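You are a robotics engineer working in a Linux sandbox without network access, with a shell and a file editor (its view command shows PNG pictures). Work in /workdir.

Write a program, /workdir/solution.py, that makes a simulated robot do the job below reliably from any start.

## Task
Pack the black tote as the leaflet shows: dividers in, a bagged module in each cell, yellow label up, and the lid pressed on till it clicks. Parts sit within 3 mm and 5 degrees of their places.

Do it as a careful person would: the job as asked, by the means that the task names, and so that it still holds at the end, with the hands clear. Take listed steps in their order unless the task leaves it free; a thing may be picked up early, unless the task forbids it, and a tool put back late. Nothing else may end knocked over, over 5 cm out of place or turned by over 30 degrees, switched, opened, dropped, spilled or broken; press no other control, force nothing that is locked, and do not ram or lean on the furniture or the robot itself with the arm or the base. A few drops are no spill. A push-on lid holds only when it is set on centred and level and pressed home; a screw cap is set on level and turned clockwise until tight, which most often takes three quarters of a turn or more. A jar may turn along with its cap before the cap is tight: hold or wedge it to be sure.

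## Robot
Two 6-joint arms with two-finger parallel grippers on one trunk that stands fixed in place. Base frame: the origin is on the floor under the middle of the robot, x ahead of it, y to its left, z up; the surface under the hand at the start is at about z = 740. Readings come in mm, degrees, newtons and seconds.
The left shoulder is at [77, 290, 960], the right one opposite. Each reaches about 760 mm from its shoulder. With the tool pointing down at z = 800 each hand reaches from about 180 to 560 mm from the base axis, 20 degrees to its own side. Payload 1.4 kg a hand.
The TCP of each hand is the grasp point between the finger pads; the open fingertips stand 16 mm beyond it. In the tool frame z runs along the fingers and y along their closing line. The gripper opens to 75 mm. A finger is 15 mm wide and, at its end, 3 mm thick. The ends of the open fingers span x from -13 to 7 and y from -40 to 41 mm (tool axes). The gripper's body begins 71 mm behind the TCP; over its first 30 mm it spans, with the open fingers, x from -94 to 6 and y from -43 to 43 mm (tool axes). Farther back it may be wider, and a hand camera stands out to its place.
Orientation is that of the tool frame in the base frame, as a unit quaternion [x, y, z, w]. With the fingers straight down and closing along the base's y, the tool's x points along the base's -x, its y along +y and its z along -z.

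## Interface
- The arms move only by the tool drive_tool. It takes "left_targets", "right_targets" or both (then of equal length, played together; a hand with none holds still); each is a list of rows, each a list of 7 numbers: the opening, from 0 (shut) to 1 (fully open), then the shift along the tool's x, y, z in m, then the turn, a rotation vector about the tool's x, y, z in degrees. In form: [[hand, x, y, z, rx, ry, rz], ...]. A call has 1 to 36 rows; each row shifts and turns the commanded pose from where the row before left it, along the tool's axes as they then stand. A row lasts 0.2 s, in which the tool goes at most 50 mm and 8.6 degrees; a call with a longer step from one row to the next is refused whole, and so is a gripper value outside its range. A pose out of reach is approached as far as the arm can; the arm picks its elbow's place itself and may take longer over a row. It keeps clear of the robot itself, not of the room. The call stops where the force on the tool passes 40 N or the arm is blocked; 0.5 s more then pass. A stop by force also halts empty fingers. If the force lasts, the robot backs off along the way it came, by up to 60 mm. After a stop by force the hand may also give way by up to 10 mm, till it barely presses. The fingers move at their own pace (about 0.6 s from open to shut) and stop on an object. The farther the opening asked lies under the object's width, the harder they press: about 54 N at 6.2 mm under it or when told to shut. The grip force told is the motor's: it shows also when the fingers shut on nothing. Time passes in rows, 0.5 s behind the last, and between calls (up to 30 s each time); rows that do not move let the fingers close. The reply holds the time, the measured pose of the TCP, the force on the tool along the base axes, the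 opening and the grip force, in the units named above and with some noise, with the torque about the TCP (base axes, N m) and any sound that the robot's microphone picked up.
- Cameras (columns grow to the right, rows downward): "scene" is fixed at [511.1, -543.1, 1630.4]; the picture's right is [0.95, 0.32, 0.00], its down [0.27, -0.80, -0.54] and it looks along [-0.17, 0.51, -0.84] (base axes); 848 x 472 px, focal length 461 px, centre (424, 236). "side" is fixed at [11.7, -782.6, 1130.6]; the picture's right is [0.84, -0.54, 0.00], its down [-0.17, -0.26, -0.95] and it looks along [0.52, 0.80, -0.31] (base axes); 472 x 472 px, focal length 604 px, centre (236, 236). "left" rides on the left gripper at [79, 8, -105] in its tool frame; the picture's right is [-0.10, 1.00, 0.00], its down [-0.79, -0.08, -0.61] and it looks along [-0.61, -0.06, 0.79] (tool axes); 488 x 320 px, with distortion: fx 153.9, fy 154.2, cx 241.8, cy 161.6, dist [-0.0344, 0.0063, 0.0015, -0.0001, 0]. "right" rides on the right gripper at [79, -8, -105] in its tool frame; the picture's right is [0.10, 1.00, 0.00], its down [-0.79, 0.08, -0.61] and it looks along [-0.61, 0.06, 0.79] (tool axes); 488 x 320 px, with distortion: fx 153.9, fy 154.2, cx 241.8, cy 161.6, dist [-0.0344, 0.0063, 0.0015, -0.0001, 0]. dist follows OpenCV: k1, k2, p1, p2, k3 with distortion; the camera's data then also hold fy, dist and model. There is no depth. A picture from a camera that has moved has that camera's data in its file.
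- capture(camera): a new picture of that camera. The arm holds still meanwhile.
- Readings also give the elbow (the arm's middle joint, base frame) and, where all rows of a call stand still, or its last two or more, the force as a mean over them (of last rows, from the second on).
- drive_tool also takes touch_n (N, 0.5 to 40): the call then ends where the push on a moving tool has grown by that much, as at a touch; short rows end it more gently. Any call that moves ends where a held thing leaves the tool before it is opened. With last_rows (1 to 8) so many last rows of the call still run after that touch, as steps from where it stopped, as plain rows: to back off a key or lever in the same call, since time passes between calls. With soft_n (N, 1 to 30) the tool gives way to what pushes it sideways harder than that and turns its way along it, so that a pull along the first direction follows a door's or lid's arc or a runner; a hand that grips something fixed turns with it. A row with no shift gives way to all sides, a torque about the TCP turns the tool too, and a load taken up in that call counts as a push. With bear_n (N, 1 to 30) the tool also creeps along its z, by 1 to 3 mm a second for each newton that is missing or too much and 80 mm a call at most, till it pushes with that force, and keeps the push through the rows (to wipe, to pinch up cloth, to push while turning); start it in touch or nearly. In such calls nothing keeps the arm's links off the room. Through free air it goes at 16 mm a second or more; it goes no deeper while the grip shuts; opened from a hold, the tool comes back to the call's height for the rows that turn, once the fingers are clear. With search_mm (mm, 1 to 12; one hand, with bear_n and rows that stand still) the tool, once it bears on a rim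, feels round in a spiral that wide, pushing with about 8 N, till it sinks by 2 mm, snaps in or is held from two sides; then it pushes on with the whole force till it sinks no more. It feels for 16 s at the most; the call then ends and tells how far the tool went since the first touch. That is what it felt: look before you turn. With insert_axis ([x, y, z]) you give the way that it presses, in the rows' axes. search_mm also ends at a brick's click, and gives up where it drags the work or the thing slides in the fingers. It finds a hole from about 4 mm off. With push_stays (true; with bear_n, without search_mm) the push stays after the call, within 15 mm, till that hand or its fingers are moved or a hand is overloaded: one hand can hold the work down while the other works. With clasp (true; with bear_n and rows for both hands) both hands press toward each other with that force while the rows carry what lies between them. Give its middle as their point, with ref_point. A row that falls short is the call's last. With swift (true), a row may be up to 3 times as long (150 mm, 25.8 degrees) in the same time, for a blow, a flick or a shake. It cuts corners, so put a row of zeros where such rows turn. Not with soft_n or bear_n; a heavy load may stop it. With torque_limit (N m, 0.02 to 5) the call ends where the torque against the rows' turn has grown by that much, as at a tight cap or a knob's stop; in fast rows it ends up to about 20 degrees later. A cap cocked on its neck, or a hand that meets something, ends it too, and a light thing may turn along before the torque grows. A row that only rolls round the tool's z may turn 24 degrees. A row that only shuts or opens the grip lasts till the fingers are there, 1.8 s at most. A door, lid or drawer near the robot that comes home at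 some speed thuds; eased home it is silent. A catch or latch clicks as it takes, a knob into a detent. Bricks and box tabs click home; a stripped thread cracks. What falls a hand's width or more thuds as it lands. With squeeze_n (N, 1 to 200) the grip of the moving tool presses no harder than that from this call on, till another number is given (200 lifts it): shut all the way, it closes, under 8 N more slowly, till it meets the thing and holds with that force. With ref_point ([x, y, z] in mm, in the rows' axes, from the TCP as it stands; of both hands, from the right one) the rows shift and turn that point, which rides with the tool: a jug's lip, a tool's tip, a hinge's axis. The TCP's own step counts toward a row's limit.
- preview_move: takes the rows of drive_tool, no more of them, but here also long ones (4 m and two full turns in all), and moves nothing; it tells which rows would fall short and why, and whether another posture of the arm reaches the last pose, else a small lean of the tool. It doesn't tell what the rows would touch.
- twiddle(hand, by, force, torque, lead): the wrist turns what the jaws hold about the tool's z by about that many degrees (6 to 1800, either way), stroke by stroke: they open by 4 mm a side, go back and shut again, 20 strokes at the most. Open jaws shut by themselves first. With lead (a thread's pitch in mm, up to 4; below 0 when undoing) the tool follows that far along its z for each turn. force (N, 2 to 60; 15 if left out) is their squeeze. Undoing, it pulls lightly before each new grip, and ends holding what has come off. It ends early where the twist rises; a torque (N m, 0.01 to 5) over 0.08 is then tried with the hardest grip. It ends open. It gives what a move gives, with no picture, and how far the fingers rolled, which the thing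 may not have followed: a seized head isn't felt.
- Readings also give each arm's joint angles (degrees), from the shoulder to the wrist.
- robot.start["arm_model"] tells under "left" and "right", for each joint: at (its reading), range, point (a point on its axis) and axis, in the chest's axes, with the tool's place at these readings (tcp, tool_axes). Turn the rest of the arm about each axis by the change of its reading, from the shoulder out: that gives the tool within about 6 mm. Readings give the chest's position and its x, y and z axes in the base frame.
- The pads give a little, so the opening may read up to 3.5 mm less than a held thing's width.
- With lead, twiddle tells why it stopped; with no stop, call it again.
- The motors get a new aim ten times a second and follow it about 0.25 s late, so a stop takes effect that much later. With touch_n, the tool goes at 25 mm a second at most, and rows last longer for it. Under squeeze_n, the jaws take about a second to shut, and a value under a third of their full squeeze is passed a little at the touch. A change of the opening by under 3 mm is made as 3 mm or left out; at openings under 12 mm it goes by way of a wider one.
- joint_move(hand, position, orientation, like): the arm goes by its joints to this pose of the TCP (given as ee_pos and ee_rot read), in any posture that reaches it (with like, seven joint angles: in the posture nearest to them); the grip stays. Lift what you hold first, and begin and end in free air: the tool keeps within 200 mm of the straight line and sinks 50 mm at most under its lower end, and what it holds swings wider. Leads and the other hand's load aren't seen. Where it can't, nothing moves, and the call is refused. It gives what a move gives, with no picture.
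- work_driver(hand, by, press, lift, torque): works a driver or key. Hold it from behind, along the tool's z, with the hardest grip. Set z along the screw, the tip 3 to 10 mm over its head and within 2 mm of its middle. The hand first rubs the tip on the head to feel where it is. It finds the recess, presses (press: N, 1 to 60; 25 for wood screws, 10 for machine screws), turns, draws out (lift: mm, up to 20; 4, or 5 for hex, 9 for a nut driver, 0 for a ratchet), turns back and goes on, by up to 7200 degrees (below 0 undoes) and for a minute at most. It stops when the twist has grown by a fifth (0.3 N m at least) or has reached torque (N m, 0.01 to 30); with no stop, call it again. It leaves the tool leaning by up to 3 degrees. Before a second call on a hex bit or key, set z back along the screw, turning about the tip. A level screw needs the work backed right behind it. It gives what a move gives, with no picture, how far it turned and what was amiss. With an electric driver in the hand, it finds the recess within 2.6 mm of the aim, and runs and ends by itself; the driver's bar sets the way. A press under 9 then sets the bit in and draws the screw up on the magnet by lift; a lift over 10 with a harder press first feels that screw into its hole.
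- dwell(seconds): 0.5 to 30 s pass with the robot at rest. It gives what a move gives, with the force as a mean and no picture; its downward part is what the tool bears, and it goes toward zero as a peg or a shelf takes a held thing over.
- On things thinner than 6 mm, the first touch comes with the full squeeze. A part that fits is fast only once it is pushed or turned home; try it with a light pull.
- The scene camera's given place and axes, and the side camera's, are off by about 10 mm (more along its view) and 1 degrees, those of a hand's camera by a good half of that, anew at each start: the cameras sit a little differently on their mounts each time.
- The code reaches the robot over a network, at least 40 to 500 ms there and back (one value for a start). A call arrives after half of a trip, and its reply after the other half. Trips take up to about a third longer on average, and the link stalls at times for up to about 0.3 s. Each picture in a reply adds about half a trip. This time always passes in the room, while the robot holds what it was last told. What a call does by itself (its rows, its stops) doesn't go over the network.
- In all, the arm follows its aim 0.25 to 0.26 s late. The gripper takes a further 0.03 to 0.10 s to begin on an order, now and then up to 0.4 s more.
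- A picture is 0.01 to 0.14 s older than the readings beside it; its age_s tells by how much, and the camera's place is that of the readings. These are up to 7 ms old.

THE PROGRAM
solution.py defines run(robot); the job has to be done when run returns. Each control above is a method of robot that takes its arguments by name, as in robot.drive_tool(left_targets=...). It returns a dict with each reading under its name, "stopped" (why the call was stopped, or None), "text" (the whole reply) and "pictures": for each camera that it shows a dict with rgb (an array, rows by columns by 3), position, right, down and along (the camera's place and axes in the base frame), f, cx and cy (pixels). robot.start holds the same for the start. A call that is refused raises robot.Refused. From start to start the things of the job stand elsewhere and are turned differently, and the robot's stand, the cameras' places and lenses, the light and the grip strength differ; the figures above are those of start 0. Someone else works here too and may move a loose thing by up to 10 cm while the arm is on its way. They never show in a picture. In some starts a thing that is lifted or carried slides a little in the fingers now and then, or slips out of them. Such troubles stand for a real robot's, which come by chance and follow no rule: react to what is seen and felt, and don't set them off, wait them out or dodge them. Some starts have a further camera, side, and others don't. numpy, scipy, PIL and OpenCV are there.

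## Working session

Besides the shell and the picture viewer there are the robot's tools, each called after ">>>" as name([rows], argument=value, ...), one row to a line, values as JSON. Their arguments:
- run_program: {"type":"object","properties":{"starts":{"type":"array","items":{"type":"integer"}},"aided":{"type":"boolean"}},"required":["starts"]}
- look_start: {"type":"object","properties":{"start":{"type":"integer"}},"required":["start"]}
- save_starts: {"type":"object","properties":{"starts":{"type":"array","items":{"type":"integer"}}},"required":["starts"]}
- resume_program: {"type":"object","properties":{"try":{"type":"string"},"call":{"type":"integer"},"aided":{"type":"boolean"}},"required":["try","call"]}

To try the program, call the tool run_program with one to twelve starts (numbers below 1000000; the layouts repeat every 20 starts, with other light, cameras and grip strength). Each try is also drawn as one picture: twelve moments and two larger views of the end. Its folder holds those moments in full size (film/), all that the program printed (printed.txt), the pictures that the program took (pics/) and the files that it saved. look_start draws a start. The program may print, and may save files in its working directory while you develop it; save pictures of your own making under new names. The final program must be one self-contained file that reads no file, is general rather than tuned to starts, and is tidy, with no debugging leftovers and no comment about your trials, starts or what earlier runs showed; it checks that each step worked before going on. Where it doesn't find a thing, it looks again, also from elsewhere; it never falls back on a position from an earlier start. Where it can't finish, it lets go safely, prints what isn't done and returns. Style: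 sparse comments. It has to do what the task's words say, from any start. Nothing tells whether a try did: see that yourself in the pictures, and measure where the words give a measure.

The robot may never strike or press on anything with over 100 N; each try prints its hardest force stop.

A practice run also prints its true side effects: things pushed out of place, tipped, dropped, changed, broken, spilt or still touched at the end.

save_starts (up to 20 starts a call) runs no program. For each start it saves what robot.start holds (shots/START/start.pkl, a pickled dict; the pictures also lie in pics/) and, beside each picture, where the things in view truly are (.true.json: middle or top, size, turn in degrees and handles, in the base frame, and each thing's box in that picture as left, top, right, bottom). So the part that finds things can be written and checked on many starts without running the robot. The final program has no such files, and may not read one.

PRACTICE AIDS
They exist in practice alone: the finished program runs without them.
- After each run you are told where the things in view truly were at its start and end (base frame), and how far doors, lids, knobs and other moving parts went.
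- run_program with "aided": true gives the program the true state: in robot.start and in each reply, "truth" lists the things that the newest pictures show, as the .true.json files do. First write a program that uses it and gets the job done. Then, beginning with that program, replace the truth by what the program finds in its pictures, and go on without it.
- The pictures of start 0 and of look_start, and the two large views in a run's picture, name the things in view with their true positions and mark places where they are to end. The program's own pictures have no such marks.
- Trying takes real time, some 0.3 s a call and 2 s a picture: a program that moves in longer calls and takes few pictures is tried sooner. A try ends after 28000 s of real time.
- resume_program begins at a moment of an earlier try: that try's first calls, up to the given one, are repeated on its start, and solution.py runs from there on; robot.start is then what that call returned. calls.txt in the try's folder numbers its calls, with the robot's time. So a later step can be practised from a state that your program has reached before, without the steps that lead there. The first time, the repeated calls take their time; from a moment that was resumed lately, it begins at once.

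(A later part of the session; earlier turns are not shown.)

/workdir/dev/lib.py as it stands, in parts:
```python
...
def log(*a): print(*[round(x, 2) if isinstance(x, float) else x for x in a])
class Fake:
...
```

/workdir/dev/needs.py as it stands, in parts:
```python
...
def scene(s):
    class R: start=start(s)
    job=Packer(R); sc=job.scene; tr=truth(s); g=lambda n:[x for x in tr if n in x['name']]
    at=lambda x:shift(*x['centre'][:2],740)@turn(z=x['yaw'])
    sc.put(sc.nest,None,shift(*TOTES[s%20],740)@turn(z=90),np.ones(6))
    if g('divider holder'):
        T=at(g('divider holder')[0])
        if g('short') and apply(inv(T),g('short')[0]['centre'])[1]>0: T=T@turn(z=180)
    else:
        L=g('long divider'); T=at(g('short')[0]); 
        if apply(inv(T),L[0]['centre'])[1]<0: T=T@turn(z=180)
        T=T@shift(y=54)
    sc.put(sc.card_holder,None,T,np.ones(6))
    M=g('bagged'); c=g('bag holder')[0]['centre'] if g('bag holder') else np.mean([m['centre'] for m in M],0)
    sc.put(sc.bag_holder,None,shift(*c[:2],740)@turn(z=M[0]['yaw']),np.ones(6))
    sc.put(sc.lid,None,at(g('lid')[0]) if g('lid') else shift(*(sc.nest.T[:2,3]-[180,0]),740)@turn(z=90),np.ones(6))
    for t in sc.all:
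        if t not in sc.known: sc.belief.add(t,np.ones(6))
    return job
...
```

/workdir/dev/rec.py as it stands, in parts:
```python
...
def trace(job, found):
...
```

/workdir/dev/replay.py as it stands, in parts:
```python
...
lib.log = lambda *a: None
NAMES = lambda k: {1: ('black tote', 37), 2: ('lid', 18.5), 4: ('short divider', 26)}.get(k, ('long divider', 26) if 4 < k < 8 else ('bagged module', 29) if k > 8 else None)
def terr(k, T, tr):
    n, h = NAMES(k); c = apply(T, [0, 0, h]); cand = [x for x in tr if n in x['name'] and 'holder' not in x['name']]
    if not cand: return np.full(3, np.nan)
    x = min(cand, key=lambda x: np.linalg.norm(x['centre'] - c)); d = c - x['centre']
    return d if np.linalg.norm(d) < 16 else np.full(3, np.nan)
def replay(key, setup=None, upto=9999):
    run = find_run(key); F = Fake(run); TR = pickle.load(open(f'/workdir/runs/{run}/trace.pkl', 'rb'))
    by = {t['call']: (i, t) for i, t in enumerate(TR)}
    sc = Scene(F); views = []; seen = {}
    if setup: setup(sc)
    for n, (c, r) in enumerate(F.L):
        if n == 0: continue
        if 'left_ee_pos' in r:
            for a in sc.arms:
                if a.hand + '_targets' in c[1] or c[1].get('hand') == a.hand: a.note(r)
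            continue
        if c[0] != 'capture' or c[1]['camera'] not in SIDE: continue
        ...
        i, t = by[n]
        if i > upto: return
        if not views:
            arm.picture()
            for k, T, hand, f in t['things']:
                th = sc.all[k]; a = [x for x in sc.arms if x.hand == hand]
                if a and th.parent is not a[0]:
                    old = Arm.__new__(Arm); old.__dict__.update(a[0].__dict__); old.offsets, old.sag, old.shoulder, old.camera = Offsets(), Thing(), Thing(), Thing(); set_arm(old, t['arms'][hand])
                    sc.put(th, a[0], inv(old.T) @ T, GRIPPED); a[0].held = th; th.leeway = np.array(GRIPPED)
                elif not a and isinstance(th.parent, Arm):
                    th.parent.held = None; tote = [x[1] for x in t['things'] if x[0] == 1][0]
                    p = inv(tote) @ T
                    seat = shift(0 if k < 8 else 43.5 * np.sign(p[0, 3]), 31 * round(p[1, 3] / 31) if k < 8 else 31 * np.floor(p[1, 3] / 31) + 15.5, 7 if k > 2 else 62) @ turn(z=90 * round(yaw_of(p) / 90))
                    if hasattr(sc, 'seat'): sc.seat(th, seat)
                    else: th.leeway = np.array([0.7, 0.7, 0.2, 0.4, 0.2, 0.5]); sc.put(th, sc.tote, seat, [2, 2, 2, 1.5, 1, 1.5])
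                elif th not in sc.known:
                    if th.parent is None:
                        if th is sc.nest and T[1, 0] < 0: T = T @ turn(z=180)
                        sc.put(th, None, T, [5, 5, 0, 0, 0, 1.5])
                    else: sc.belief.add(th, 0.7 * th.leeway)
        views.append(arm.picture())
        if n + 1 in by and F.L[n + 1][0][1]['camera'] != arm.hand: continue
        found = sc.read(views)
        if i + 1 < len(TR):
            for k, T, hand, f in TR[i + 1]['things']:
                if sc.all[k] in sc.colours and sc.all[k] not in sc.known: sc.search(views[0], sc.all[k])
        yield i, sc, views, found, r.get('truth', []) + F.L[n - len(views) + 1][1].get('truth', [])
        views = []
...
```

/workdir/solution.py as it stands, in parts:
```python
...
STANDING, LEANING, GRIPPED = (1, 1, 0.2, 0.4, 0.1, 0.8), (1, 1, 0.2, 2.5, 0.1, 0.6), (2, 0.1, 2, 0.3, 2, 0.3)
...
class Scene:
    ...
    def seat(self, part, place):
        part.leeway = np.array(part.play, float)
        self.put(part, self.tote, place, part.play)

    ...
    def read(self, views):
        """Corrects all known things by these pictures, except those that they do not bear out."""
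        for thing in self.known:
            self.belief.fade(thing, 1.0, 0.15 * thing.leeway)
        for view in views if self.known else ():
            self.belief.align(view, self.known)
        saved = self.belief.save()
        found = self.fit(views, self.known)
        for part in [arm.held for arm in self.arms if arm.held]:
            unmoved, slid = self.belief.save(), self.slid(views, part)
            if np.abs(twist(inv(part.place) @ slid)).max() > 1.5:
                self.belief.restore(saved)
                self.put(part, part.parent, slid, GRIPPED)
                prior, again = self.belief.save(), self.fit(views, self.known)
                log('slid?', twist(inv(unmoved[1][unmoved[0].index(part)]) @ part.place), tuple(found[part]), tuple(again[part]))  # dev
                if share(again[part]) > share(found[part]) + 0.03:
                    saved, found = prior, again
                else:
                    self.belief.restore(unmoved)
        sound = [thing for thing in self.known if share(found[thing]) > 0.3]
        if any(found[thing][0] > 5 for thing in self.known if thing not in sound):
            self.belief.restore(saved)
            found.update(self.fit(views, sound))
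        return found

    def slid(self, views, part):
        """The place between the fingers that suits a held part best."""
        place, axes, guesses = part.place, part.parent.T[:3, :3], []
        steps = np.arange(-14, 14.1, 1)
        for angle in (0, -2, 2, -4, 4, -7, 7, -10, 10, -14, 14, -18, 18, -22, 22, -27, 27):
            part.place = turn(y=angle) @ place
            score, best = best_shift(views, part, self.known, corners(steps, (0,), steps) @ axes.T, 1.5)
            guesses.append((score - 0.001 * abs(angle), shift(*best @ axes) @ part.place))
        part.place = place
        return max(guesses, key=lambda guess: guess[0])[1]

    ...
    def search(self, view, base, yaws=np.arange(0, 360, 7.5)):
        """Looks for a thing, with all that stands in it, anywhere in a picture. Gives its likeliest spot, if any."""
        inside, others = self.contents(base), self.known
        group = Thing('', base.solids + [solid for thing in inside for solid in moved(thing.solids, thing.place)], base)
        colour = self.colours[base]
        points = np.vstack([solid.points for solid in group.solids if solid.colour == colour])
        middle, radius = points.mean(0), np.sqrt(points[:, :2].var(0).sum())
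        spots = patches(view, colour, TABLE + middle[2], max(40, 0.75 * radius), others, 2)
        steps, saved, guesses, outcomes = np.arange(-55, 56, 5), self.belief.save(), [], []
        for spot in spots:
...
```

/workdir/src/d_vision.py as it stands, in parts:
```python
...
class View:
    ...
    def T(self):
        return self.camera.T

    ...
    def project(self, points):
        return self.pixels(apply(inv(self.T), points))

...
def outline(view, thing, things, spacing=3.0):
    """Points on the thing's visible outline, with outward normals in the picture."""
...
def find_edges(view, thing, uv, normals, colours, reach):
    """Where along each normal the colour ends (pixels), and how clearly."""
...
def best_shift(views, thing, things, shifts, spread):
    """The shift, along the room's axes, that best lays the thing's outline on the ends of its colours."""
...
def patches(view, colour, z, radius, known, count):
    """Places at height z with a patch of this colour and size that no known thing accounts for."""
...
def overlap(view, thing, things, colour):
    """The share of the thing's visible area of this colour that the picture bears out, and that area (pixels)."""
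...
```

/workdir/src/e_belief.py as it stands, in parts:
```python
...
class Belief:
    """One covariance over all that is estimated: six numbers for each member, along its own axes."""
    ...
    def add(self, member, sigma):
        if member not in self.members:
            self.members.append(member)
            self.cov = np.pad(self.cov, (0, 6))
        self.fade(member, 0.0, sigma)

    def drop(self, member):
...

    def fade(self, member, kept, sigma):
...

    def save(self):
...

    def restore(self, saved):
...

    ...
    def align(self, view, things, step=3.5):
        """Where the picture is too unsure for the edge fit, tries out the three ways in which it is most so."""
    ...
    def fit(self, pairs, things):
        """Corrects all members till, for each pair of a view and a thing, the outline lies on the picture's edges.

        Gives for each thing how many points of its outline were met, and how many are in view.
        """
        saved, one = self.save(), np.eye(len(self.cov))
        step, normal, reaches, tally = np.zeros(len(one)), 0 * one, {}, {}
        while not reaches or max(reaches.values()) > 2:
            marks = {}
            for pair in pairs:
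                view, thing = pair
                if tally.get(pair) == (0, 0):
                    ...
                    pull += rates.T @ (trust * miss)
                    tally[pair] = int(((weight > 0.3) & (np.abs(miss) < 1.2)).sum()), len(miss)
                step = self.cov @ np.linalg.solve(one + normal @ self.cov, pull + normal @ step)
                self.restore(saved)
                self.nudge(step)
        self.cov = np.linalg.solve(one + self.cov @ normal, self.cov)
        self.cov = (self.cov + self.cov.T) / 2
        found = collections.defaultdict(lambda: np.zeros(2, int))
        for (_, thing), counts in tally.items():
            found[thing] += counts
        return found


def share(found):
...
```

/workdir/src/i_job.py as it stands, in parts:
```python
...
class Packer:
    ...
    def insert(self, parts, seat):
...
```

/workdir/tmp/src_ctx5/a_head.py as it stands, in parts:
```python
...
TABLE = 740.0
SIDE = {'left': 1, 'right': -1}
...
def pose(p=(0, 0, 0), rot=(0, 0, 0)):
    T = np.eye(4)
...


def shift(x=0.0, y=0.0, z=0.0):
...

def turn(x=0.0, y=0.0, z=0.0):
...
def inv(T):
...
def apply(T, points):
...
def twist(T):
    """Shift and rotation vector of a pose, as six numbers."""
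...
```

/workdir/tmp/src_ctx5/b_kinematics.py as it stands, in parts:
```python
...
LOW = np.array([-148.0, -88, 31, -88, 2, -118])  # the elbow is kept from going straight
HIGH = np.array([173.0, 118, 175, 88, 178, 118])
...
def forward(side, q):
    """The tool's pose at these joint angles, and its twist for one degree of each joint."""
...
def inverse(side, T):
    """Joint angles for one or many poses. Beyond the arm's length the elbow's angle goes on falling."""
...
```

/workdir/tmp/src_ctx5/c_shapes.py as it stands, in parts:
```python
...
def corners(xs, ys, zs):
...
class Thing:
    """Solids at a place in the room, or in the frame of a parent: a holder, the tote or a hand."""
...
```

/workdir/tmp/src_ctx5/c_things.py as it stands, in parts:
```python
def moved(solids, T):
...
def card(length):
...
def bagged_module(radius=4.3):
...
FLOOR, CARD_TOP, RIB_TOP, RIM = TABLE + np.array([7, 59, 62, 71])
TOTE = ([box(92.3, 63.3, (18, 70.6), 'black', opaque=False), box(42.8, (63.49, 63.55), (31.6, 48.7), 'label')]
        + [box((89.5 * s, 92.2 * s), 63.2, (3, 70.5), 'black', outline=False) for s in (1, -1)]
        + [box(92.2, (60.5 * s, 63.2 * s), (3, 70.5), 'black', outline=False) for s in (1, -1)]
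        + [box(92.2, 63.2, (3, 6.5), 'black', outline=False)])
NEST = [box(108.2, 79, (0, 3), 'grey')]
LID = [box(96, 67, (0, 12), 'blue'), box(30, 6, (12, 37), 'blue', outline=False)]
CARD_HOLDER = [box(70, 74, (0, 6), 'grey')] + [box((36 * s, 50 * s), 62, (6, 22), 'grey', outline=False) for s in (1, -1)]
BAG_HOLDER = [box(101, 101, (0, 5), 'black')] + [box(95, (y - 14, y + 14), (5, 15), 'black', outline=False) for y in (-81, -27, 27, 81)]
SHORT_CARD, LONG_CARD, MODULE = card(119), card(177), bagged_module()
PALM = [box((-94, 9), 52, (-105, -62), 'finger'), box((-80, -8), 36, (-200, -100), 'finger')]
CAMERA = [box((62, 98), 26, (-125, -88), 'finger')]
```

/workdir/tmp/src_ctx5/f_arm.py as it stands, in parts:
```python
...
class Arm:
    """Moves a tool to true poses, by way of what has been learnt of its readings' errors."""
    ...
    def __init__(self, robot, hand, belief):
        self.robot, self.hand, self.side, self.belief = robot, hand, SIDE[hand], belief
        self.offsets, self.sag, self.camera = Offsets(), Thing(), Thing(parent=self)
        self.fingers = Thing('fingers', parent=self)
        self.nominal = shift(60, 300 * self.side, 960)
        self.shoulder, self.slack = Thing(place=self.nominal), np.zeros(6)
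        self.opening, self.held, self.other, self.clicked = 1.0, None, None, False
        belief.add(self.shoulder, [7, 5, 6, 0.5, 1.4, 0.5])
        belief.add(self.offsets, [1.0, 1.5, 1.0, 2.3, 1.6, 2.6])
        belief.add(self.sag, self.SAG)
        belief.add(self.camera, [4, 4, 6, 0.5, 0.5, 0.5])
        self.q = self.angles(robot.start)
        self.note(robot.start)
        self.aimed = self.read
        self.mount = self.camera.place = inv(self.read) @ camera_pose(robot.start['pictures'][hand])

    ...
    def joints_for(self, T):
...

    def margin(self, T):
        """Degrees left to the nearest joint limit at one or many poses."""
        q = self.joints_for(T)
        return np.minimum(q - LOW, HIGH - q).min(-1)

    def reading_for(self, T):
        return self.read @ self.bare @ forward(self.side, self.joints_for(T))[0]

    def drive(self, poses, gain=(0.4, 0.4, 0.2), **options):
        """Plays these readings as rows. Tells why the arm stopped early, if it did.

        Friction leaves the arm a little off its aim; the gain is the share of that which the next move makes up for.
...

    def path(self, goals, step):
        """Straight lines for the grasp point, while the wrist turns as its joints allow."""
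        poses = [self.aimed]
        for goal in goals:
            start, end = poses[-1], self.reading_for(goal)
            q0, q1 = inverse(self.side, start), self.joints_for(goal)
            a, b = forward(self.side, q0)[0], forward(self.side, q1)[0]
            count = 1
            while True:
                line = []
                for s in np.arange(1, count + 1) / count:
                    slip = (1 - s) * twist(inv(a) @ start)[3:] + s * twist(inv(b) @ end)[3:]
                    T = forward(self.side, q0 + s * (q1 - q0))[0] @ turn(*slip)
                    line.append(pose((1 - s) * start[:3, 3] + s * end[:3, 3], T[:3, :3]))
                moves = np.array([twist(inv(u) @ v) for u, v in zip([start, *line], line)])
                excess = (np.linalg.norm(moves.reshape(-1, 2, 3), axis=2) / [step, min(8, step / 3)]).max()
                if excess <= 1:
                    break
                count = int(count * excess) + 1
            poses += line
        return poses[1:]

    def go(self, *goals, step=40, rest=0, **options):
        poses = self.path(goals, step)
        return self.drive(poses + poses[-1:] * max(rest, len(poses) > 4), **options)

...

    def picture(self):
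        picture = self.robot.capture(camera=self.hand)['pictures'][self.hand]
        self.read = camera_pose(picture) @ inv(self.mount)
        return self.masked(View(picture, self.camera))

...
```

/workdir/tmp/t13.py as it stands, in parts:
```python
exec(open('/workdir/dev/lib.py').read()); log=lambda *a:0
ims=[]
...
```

```bash
cd /workdir; cat > tmp/t.py <<'E'
import sys; sys.path.insert(0,'/workdir/dev')
from replay import *
import collections
RES=collections.defaultdict(list)
for run in sorted(glob.glob('/workdir/runs/016_*'))+['015_start31','013_start0']:
    run=run.split('/')[-1]; F=Fake(run); TR=pickle.load(open(f'/workdir/runs/{run}/trace.pkl','rb'))
    if len(TR)<125: continue
    for i,t in enumerate(TR):
        th={x[0]:x for x in t['things']}
        if i<120 and i>5 or 2 not in th: continue
        sc,arm,v=restore(F,t); lid=sc.lid
        kind='table' if lid.T[2,3]<745 else 'own' if th[2][2]==t['hand'] else 'watch' if th[2][2] else 'closed'
        for thing in (lid,sc.tote,sc.nest):
            if thing is not lid and kind!='watch': continue
            P,N,C=outline(v,thing,sc.known+[arm.fingers])
            if len(P)<5: continue
            U=v.project(apply(thing.T,P)); o,w=find_edges(v,thing,U,N,C,3)
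            eye=apply(inv(thing.T),v.T[:3,3]); mm=o*np.linalg.norm(P-eye,axis=1)/154
            H=np.abs(thing.solids[0].points).max(0); top=thing.solids[0].points[:,2].max()
            for p,m,ww,c in zip(P,mm,w,C):
                if ww<0.5: continue
                ex,ey=abs(abs(p[0])-H[0])<.01,abs(abs(p[1])-H[1])<.01
                nm='label' if c=='label' else 'vert' if ex and ey else ('end ' +('near' if p[0]*eye[0]>0 else 'far') if ex else 'side '+('near' if p[1]*eye[1]>0 else 'far'))+(' top' if p[2]>top-.1 else ' bot')
                RES[kind,thing.name,nm].append((m,run))
for k in sorted(RES):
    by=collections.defaultdict(list)
    for m,r in RES[k]: by[r].append(m)
    x=np.array([np.median(v) for v in by.values()]); print(k,len(RES[k]),'mean %.2f sd %.2f'%(x.mean(),x.std()))
E
python3 tmp/t.py 2>/dev/null
```

```text
('closed', 'lid', 'end far top') 393 mean 0.23 sd 0.66
('closed', 'lid', 'end near bot') 12 mean 1.31 sd 1.56
('closed', 'lid', 'end near top') 30 mean 0.63 sd 0.88
('closed', 'lid', 'side far top') 849 mean 0.04 sd 0.07
('closed', 'lid', 'side near bot') 538 mean 0.37 sd 0.28
('closed', 'lid', 'side near top') 519 mean 0.49 sd 1.36
('closed', 'lid', 'vert') 33 mean -0.23 sd 1.28
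('own', 'lid', 'end far top') 247 mean 0.16 sd 0.14
('own', 'lid', 'end near bot') 124 mean 0.01 sd 0.00
('own', 'lid', 'end near top') 205 mean 0.05 sd 0.02
('own', 'lid', 'side far top') 2079 mean 0.01 sd 0.06
('own', 'lid', 'side near top') 2073 mean -0.04 sd 0.04
('own', 'lid', 'vert') 45 mean 0.07 sd 0.17
('table', 'lid', 'end far top') 1889 mean -0.05 sd 0.06
('table', 'lid', 'end near bot') 1014 mean 0.03 sd 0.15
('table', 'lid', 'end near top') 873 mean 0.12 sd 0.08
('table', 'lid', 'side far top') 3650 mean 0.01 sd 0.06
('table', 'lid', 'side near bot') 1126 mean -0.54 sd 0.57
('table', 'lid', 'side near top') 1471 mean 0.09 sd 0.11
('table', 'lid', 'vert') 82 mean 0.04 sd 0.56
('watch', 'lid', 'end far top') 808 mean 0.06 sd 0.06
('watch', 'lid', 'end near bot') 58 mean 1.03 sd 0.60
('watch', 'lid', 'side far top') 421 mean 0.03 sd 0.20
('watch', 'lid', 'side near bot') 1743 mean 0.05 sd 0.12
('watch', 'lid', 'vert') 101 mean 0.02 sd 0.23
('watch', 'nest', 'end far top') 202 mean -0.40 sd 0.37
('watch', 'nest', 'end near bot') 245 mean 0.31 sd 0.22
('watch', 'nest', 'end near top') 320 mean 0.51 sd 0.35
('watch', 'nest', 'side far top') 61 mean 0.77 sd 0.52
('watch', 'nest', 'side near bot') 1622 mean -0.18 sd 0.17
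('watch', 'tote', 'end far top') 24 mean -0.61 sd 0.58
('watch', 'tote', 'end near bot') 37 mean 3.68 sd 0.73
('watch', 'tote', 'label') 1486 mean 0.06 sd 0.04
('watch', 'tote', 'side near bot') 10 mean 6.55 sd 0.25
('watch', 'tote', 'vert') 285 mean -1.22 sd 0.80
```

```bash
cd /workdir; for r in runs/016_start* runs/015_start31 runs/013_start0; do grep -q "heard: snap" $r/log.txt && { echo -n "$r n=$(grep -c press $r/log.txt) "; grep "press" $r/log.txt | tail -3 | sed 's/.*press False //' | tr '\n' ' '; echo; }; done
```

```text
runs/016_start125 n=5 [-0.1 -0.8 -1.6 -0.5 0.0 -0.1] [-0.6 -1.5 7.0] [0.0 -1.1 -2.2 -0.7 0.0 -0.2] [1.2 0.5 12.0] [-0.7 -1.7 -3.1 -0.8 0.0 -0.3] [1.9 1.9 12.7] 
runs/016_start210 n=6 [0.6 0.5 -0.1 -0.2 0.0 0.3] [1.2 0.3 12.3] [-0.1 0.9 -0.8 -0.3 0.1 0.3] [2.6 0.2 13.2] [-0.2 1.4 -1.6 -0.5 0.2 0.3] [-1.0 1.3 15.1] 
runs/016_start232 n=5 [0.6 -0.4 -1.0 -0.2 0.1 0.4] [2.8 -0.1 10.8] [0.5 -0.6 -1.4 -0.2 0.1 0.4] [1.6 -0.1 12.9] [0.6 -0.1 -2.8 -0.3 0.1 0.4] [0.7 0.2 14.8] 
runs/016_start279 n=6 [1.0 0.2 -0.7 0.3 0.1 0.1] [2.7 -1.5 11.2] [0.7 0.5 -1.1 0.3 0.1 0.2] [1.3 -0.8 13.1] [0.2 0.5 -2.0 0.5 -0.0 0.3] [2.4 -0.6 12.1] 
runs/016_start41 n=7 [-0.6 0.5 -2.0 0.2 0.0 0.0] [-2.2 -0.9 14.7] [-0.8 0.2 -2.5 0.2 0.0 -0.1] [-1.9 -0.5 19.6] [-1.4 0.3 -3.7 0.1 0.1 -0.1] [-3.2 -1.4 22.2] 
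runs/016_start62 n=10 [0.8 0.1 -1.1 0.5 -0.5 0.3] [-0.1 -1.4 14.6] [0.5 0.3 -1.5 0.7 -0.7 0.5] [-1.6 1.7 17.8] [0.8 -0.4 -2.5 0.6 -0.6 0.5] [-3.2 3.1 18.0] 
runs/016_start83 n=4 [0.1 0.5 0.5 0.0 0.2 -0.3] [1.8 -0.1 8.1] [0.2 0.7 0.3 0.0 0.2 -0.3] [1.7 -0.2 10.3] [0.2 0.8 -1.0 0.4 0.2 -0.3] [1.6 0.2 11.3] 
runs/015_start31 n=8 [0.3 -1.2 -0.7 0.3 0.1 -0.1] [-0.2 1.0 14.9] [0.3 -1.0 -0.9 0.3 0.1 -0.2] [-2.7 -1.4 15.6] [1.2 -1.6 -1.9 0.1 -0.1 -0.3] [-3.7 -2.6 17.9] 
runs/013_start0 n=10 [0.4 -0.5 -5.9 -0.5 -0.2 -0.4] [-3.3 -2.6 24.6] [0.5 -0.6 -6.8 -0.5 -0.1 -0.4] [-3.9 -2.8 27.6] [0.8 -0.8 -7.9 -0.4 -0.2 -0.4] [-8.3 -8.3 27.9] 
```

```bash
cd /workdir; python3 - <<'E'
p='src/f_arm.py'; s=open(p).read()
old=s[s.index('    def margin(self, T):'):s.index('    def reading_for(')]
new='''    def margin(self, T):
        return slack_of(self.joints_for(T))

    def lowest(self, T):
        """The height of the lowest corner of the hand and of what it holds."""
        points = [solid.points for solid in self.fingers.solids + CAMERA + PALM]
        if self.held:
            points.append(apply(self.held.place, self.held.solids[0].points))
        return apply(T, np.vstack(points))[:, 2].min()

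'''
s=s.replace(old,new).replace('slack_of','leeway_of')
old=s[s.index('    def path(self'):s.index('    def go(self')]
new='''    def drawn_in(self, reading, margin):
        """A reading, moved toward the shoulder as far as it takes to keep the joints from their limits."""
        heading = np.radians(-self.side * inverse(self.side, reading)[0])
        options = np.repeat(reading[None], 200, 0)
        options[:, :2, 3] -= np.arange(200)[:, None] * [np.cos(heading), np.sin(heading)]
        return options[np.minimum(leeway_of(inverse(self.side, options)), margin).argmax()]

    def path(self, goals, step):
        """Straight lines for the grasp point, as far as the joints allow; nothing dips while the wrist turns."""
        poses = [self.aimed]
        for goal in goals:
            start, end = poses[-1], self.drawn_in(self.reading_for(goal), -1)
            q0, q1 = inverse(self.side, start), inverse(self.side, end)
            a, b = forward(self.side, q0)[0], forward(self.side, q1)[0]
            floor, margin = min(self.lowest(start), self.lowest(end)), min(leeway_of(q0), leeway_of(q1), 10) - 1
            count = 1
            for _ in range(12):
                line = []
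                for s in np.arange(1, count + 1) / count:
                    slip = (1 - s) * twist(inv(a) @ start)[3:] + s * twist(inv(b) @ end)[3:]
                    T = forward(self.side, q0 + s * (q1 - q0))[0] @ turn(*slip)
                    T[:3, 3] = (1 - s) * start[:3, 3] + s * end[:3, 3]
                    line.append(self.drawn_in(shift(z=max(0, floor - self.lowest(T))) @ T, margin))
                moves = np.array([twist(inv(u) @ v) for u, v in zip([start, *line], line)])
                excess = (np.linalg.norm(moves.reshape(-1, 2, 3), axis=2) / [step, min(8, step / 3)]).max()
                if excess <= 1:
                    break
                count = min(int(count * excess) + 1, 150)
            poses += line
        return poses[1:]

'''
s=s.replace(old,new)
s=s.replace("self.opening, self.held, self.other, self.clicked = 1.0, None, None, False","self.opening, self.held, self.width, self.other, self.clicked = 1.0, None, 0, None, False")
s=s.replace('''    def picture(self):''','''    def holds(self, width):
        return abs(self.gap - width + 0.8) < 1.8

    def picture(self):''')
open(p,'w').write(s)

p='src/b_kinematics.py'; s=open(p).read()
s+='''

def leeway_of(q):
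    """Degrees left to the nearest joint limit."""
    return np.minimum(q - LOW, HIGH - q).min(-1)
'''
open(p,'w').write(s)

p='src/e_belief.py'; s=open(p).read()
s=s.replace('''        Gives for each thing how many points of its outline were met, and how many are in view.''','''        Gives for each thing, and for each view of the room, how many points of outline were met and how many are in view.''')
s=s.replace('''        for (_, thing), counts in tally.items():
            found[thing] += counts
''','''        for (view, thing), counts in tally.items():
            found[thing] += counts
            if not isinstance(thing.parent, Arm):
                found[view] += counts
''')
open(p,'w').write(s)
E
cat > src/g_scene.py <<'E'


# ---------------------------------------------------------------- what is where

STANDING, LEANING, LOOSE = (1, 1, 0.2, 0.4, 0.1, 0.8), (1, 1, 0.2, 2.5, 0.1, 0.6), (1, 1, 1, 1, 1, 1)
HALF_TURNS = (np.eye(4), turn(x=180))


class Part(Thing):
    """A thing to be packed: how deep, where along it and how hard it is gripped, and its play in the tote."""

    def __init__(self, name, solids, size, depth, offsets, squeeze, play, **where):
        super().__init__(name, solids, **where)
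        self.size, self.play = np.array(size, float), np.array(play, float)
        self.length, self.thickness, self.height = size
        self.depth, self.offsets, self.squeeze = depth, offsets, squeeze
        self.colour, self.middle = solids[0].colour, shift(z=self.height / 2)
        self.last_seen = None

    @property
    def centre(self):
        return (self.T @ self.middle)[:3, 3]


class Scene:
    def __init__(self, robot):
        self.belief = Belief()
        self.arms = [Arm(robot, hand, self.belief) for hand in SIDE]
        self.arms[0].other, self.arms[1].other = self.arms[::-1]
        self.nest = Thing('nest', NEST, leeway=np.zeros(6))
        self.tote = Thing('tote', TOTE, self.nest)
        self.lid = Part('lid', LID, (192, 12, 37), 20, (0,), 200, (1, 1, 0.5, 0.5, 0.3, 1))
        self.card_holder, self.bag_holder = Thing('divider holder', CARD_HOLDER), Thing('bag holder', BAG_HOLDER)
        self.short, *self.longs = [
            Part(name, card(length), (length, 3, 52), 18, (0, -28, 28, -45, 45, -62, 62)[:count], 200, (0.8, 0.4, 0.2, 0.5, 0.1, 0.25),
                 parent=self.card_holder, place=shift(0, y - 0.2, 6) @ turn(x=lean), leeway=LEANING)
            for name, length, count, y, lean in [('short divider', 119, 5, -54, 3.7)] + [('long divider', 177, 7, y, -3) for y in (-18, 18, 54)]]
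        self.modules = [Part('module', MODULE, (78, 21, 58), 17, (0,), 40, (1.5, 1.5, 0.2, 0.4, 0.2, 2),
                             parent=self.bag_holder, place=shift(x, y, 5), leeway=STANDING)
                        for x in (-52, 52) for y in (-81, -27, 27, 81)]
        self.all = [self.nest, self.tote, self.lid, self.card_holder, self.short, *self.longs, self.bag_holder, *self.modules]
        self.colours = {self.lid: 'blue', self.nest: 'black', self.card_holder: 'card', self.bag_holder: 'bag'}

    @property
    def known(self):
        return [thing for thing in self.all if thing in self.belief.members]

    @property
    def top(self):
        """The height of the highest thing on the table."""
        standing = [thing for thing in self.known if not isinstance(thing.parent, Arm)]
        return max([RIM] + [apply(thing.T, solid.points)[:, 2].max() for thing in standing for solid in thing.solids[:2]])

    def contents(self, base):
        inside = [thing for thing in self.all if thing.parent is base]
        return inside + [thing for holder in inside for thing in self.contents(holder)]

    def put(self, thing, parent, place, sigma):
        thing.parent, thing.place = parent, place
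        self.belief.add(thing, sigma)

    def lodge(self, part, parent, place, leeway, doubt=1.0):
        if isinstance(part.parent, Arm):
            part.parent.held = None
        part.leeway = np.array(leeway, float)
        self.put(part, parent, place, doubt * part.leeway)

    def take(self, part, arm, grasp, width):
        """The fingers have shut on a part: it lies flat between them, and is free to slide along them."""
        slip = twist(inv(arm.T) @ part.T @ grasp) * [1, 0, 1, 0, 1, 0]
        across = np.abs(grasp[:3, 1]) > 0.7
        self.lodge(part, arm, pose(slip[:3], slip[3:]) @ inv(grasp), np.r_[np.where(across, 0.1, 2), np.where(across, 2, 0.3)])
        arm.held, arm.width = part, width

    def lose(self, part):
        part.last_seen = part.centre
        self.lodge(part, None, part.T, LOOSE)
        self.belief.drop(part)

    def forget(self, thing):
        for member in {thing, *self.contents(thing)} & set(self.belief.members):
            self.belief.drop(member)

    def fit(self, views, fitted, others=None):
        fingers = [view.camera.parent.fingers for view in views]
        things = list(dict.fromkeys(fingers + fitted + (self.known if others is None else others)))
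        return self.belief.fit([*zip(views, fingers), *itertools.product(views, fitted)], things)

    def correct(self, views):
        for view in views if self.known else ():
            self.belief.align(view, self.known)
        return self.belief.save(), self.fit(views, self.known)

    def read(self, views):
        """Corrects all known things by these pictures, except those that they do not bear out."""
        for thing in self.known:
            self.belief.fade(thing, 1.0, 0.15 * thing.leeway)
        start = self.belief.save()
        prior, found = self.correct(views)
        doubtful = [view for view in views if found[view][1] > 20 and share(found[view]) < 0.6]
        if doubtful:
            first = self.belief.save()
            self.belief.restore(start)
            for view in doubtful:
                self.belief.fade(view.camera.parent.sag, 1.0, 4 * Arm.SAG)
            wider, again = self.correct(views)
            log('doubt', *[(tuple(found[view]), tuple(again[view])) for view in doubtful])  # dev
            if sum(share(again[view]) - share(found[view]) for view in doubtful) > 0.1:
                prior, found = wider, again
            else:
                self.belief.restore(first)
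        for part in [arm.held for arm in self.arms if arm.held]:
            unmoved, slid = self.belief.save(), self.slid(views, part, 14 if share(found[part]) > 0.4 else 36)
            if np.abs(twist(inv(part.place) @ slid)).max() > 1.5:
                before = part.place  # dev
                self.belief.restore(prior)
                self.put(part, part.parent, slid, part.leeway)
                wider, again = self.belief.save(), self.fit(views, self.known)
                if share(again[part]) > share(found[part]) + 0.03:
                    log('slid', twist(inv(before) @ part.place), tuple(found[part]), tuple(again[part]))  # dev
                    prior, found = wider, again
                else:
                    self.belief.restore(unmoved)
        sound = [thing for thing in self.known if share(found[thing]) > 0.3]
        if any(found[thing][0] > 5 for thing in self.known if thing not in sound):
            self.belief.restore(prior)
            found.update(self.fit(views, sound))
        return found

    def slid(self, views, part, span):
        """The place between the fingers that suits a held part best."""
        place, axes, guesses = part.place, part.parent.T[:3, :3], []
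        steps = np.arange(-span, span + 0.1, 1 if span < 20 else 1.5)
        for angle in (0, *[sign * size for size in (2, 4, 7, 10, 14, 18, 22, 27, 32, 38, 44, 50) if size < 2 * span for sign in (1, -1)]):
            part.place = turn(y=angle) @ place
            score, best = best_shift(views, part, self.known, corners(steps, (0,), steps) @ axes.T, 1.5)
            guesses.append((score - 0.001 * abs(angle), shift(*best @ axes) @ part.place))
        part.place = place
        return max(guesses, key=lambda guess: guess[0])[1]

    def landed(self, views, part):
        """Finds a part, which may have settled anywhere in its play, near its assumed place in the tote."""
        axes = part.T[:3, :3]
        heights = (0,) if part.colour == 'bag' else np.arange(-1, 9)
        shifts = corners(np.arange(-7, 7.1, 0.5), np.arange(-4, 4.1, 0.5), heights) @ axes.T
        place = part.place @ shift(*best_shift(views, part, self.known, shifts, 1.5)[1] @ axes)
        self.put(part, self.tote, place, np.maximum(part.play, 0 if part.colour == 'bag' else 1.5))
        return self.fit(views, self.known)

    def search(self, view, base, yaws=np.arange(0, 360, 7.5)):
        """Looks for a thing, with all that stands in it, anywhere in a picture. Gives its likeliest spot, if any."""
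        inside, others = self.contents(base), self.known
        group = Thing('', base.solids + [solid for thing in inside for solid in moved(thing.solids, inv(base.T) @ thing.T)], base)
        colour = self.colours[base]
        points = np.vstack([solid.points for solid in group.solids if solid.colour == colour])
        middle, radius = points.mean(0), np.sqrt(points[:, :2].var(0).sum())
        spots = patches(view, colour, TABLE + middle[2], max(40, 0.75 * radius), others, 2)
        steps, saved, guesses, outcomes = np.arange(-55, 56, 5), self.belief.save(), [], []
        for spot in spots:
            for yaw in yaws:
                base.place = shift(*spot) @ turn(z=yaw) @ shift(*-middle)
                score, best = best_shift([view], group, [group, *others], corners(steps, steps, (0,)), 5)
                guesses.append((score, shift(*best) @ base.place))
            if max(guess[0] for guess in guesses) > 0.5:
                break
        for _, place in sorted(guesses, key=lambda guess: -guess[0])[:4]:
            self.put(base, None, place, [20, 20, 0, 0, 0, 6])
            found = self.fit([view], [group], others)[group]
            filled = overlap(view, group, [group], colour)[0]
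            framed = (np.abs(view.project(apply(base.T, points)) - view.size / 2) < view.size / 2).all(1).mean()
            outcomes.append((filled * found[0] / (found[1] + 15), framed, apply(base.T, middle), self.belief.save()))
            self.belief.restore(saved)
        if not outcomes:
            return None
        score, framed, spot, state = max(outcomes, key=lambda outcome: outcome[0])
        log('search', base.name, score, framed, spot)  # dev
        if score > 0.45 and framed > 0.95:
            self.belief.restore(state)
            if base is self.nest and base.T[1, 0] < 0:
                self.put(base, None, base.place @ turn(z=180), [10, 10, 0, 0, 0, 3])
            for thing in inside:
                self.belief.add(thing, 0.7 * thing.leeway)
        return spot if score > 0.2 else None
E
python3 - <<'E'
p='/workdir/src/c_things.py'; s=open(p).read()
s=s.replace("SHORT_CARD, LONG_CARD, MODULE = card(119), card(177), bagged_module()","MODULE = bagged_module()")
open(p,'w').write(s)
p='/workdir/dev/replay.py'; s=open(p).read()
s=s.replace("sc.put(th, a[0], inv(old.T) @ T, GRIPPED); a[0].held = th; th.leeway = np.array(GRIPPED)","sc.lodge(th, a[0], inv(old.T) @ T, (2, 0.1, 2, 0.3, 2, 0.3)); a[0].held = th")
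s=s.replace("""                    if hasattr(sc, 'seat'): sc.seat(th, seat)
                    else: th.leeway = np.array([0.7, 0.7, 0.2, 0.4, 0.2, 0.5]); sc.put(th, sc.tote, seat, [2, 2, 2, 1.5, 1, 1.5])""","                    sc.lodge(th, sc.tote, seat, th.play); fresh = th")
s=s.replace("        found = sc.read(views)\n","        found = sc.read(views)\n        if fresh: found = sc.landed(views, fresh); fresh = None\n").replace("views = []; seen = {}","views = []; seen = {}; fresh = None")
open(p,'w').write(s)
p='/workdir/dev/lib.py'; s=open(p).read()
s=s.replace("GRIPPED","np.ones(6)"); open(p,'w').write(s)
E
cat > tmp/t.py <<'E'
import sys; sys.path.insert(0,'/workdir/dev')
from replay import *
import lib
def lg(*a):
    if a[0] in('doubt',): print('    ',str(a).replace('np.int64',''))
lib.log=lg
for key,upto,show in (('016_start254',35,34),('016_start41',54,54)):
  for i, sc, views, found, tr in replay(key, upto=upto):
    if i>=show: print(i, *['%s %s %d/%d'%(t.name[:4], (terr(k,t.T,tr)-terr(1,sc.tote.T,tr)).round(1), *found[t]) for k,t in enumerate(sc.all) if t in sc.known and k>3 and k!=8 and found[t][1]>20])
E
python3 tmp/t.py
```

```text
     ('doubt', (((185), (365)), ((186), (361))))
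34 shor [-1.5  0.9  0.9] 0/22 long [1.  2.6 0. ] 55/97
     ('doubt', (((237), (413)), ((241), (413))))
54 shor [4.8 1.1 0.9] 113/176 long [-0.4 -0.4  0.9] 242/295 long [-0.5 -0.7  0.3] 264/328 long [ 0.3 -2.2  0.5] 214/299 modu [-0.2  2.   0. ] 88/118
```

```bash
cd /workdir && ls && wc -l src/*.py dev/*.py && cat build.sh
```

```text
build.sh
dev
pics
runs
shots
solution.py
src
start0
tmp
    66 src/a_head.py
    46 src/b_kinematics.py
    69 src/c_shapes.py
    43 src/c_things.py
   230 src/d_vision.py
   142 src/e_belief.py
   179 src/f_arm.py
   183 src/g_scene.py
    35 src/h_planning.py
   280 src/i_job.py
    50 dev/armfit.py
    75 dev/ba.py
    43 dev/base.py
    36 dev/campose.py
    20 dev/dead.py
    30 dev/drops.py
    20 dev/err.py
    18 dev/events.py
    84 dev/fingerfit.py
    38 dev/geo.py
    34 dev/kin.py
    16 dev/lag.py
    61 dev/lib.py
    22 dev/m_collect.py
    39 dev/m_elbow.py
    27 dev/m_explore.py
    24 dev/m_servo.py
    12 dev/m_try.py
    17 dev/mods.py
    37 dev/needs.py
    34 dev/reach.py
    76 dev/rec.py
    12 dev/rect.py
    16 dev/rel.py
    70 dev/replay.py
    24 dev/shares.py
    15 dev/show.py
    16 dev/slides.py
    14 dev/track.py
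     8 dev/truth.py
    17 dev/view.py
  2278 total
#!/bin/bash
cd /workdir; cat src/*.py > solution.py
if [ -n "$1" ]; then cat dev/rec.py "$@" >> solution.py; fi
python3 -c "import solution"
```

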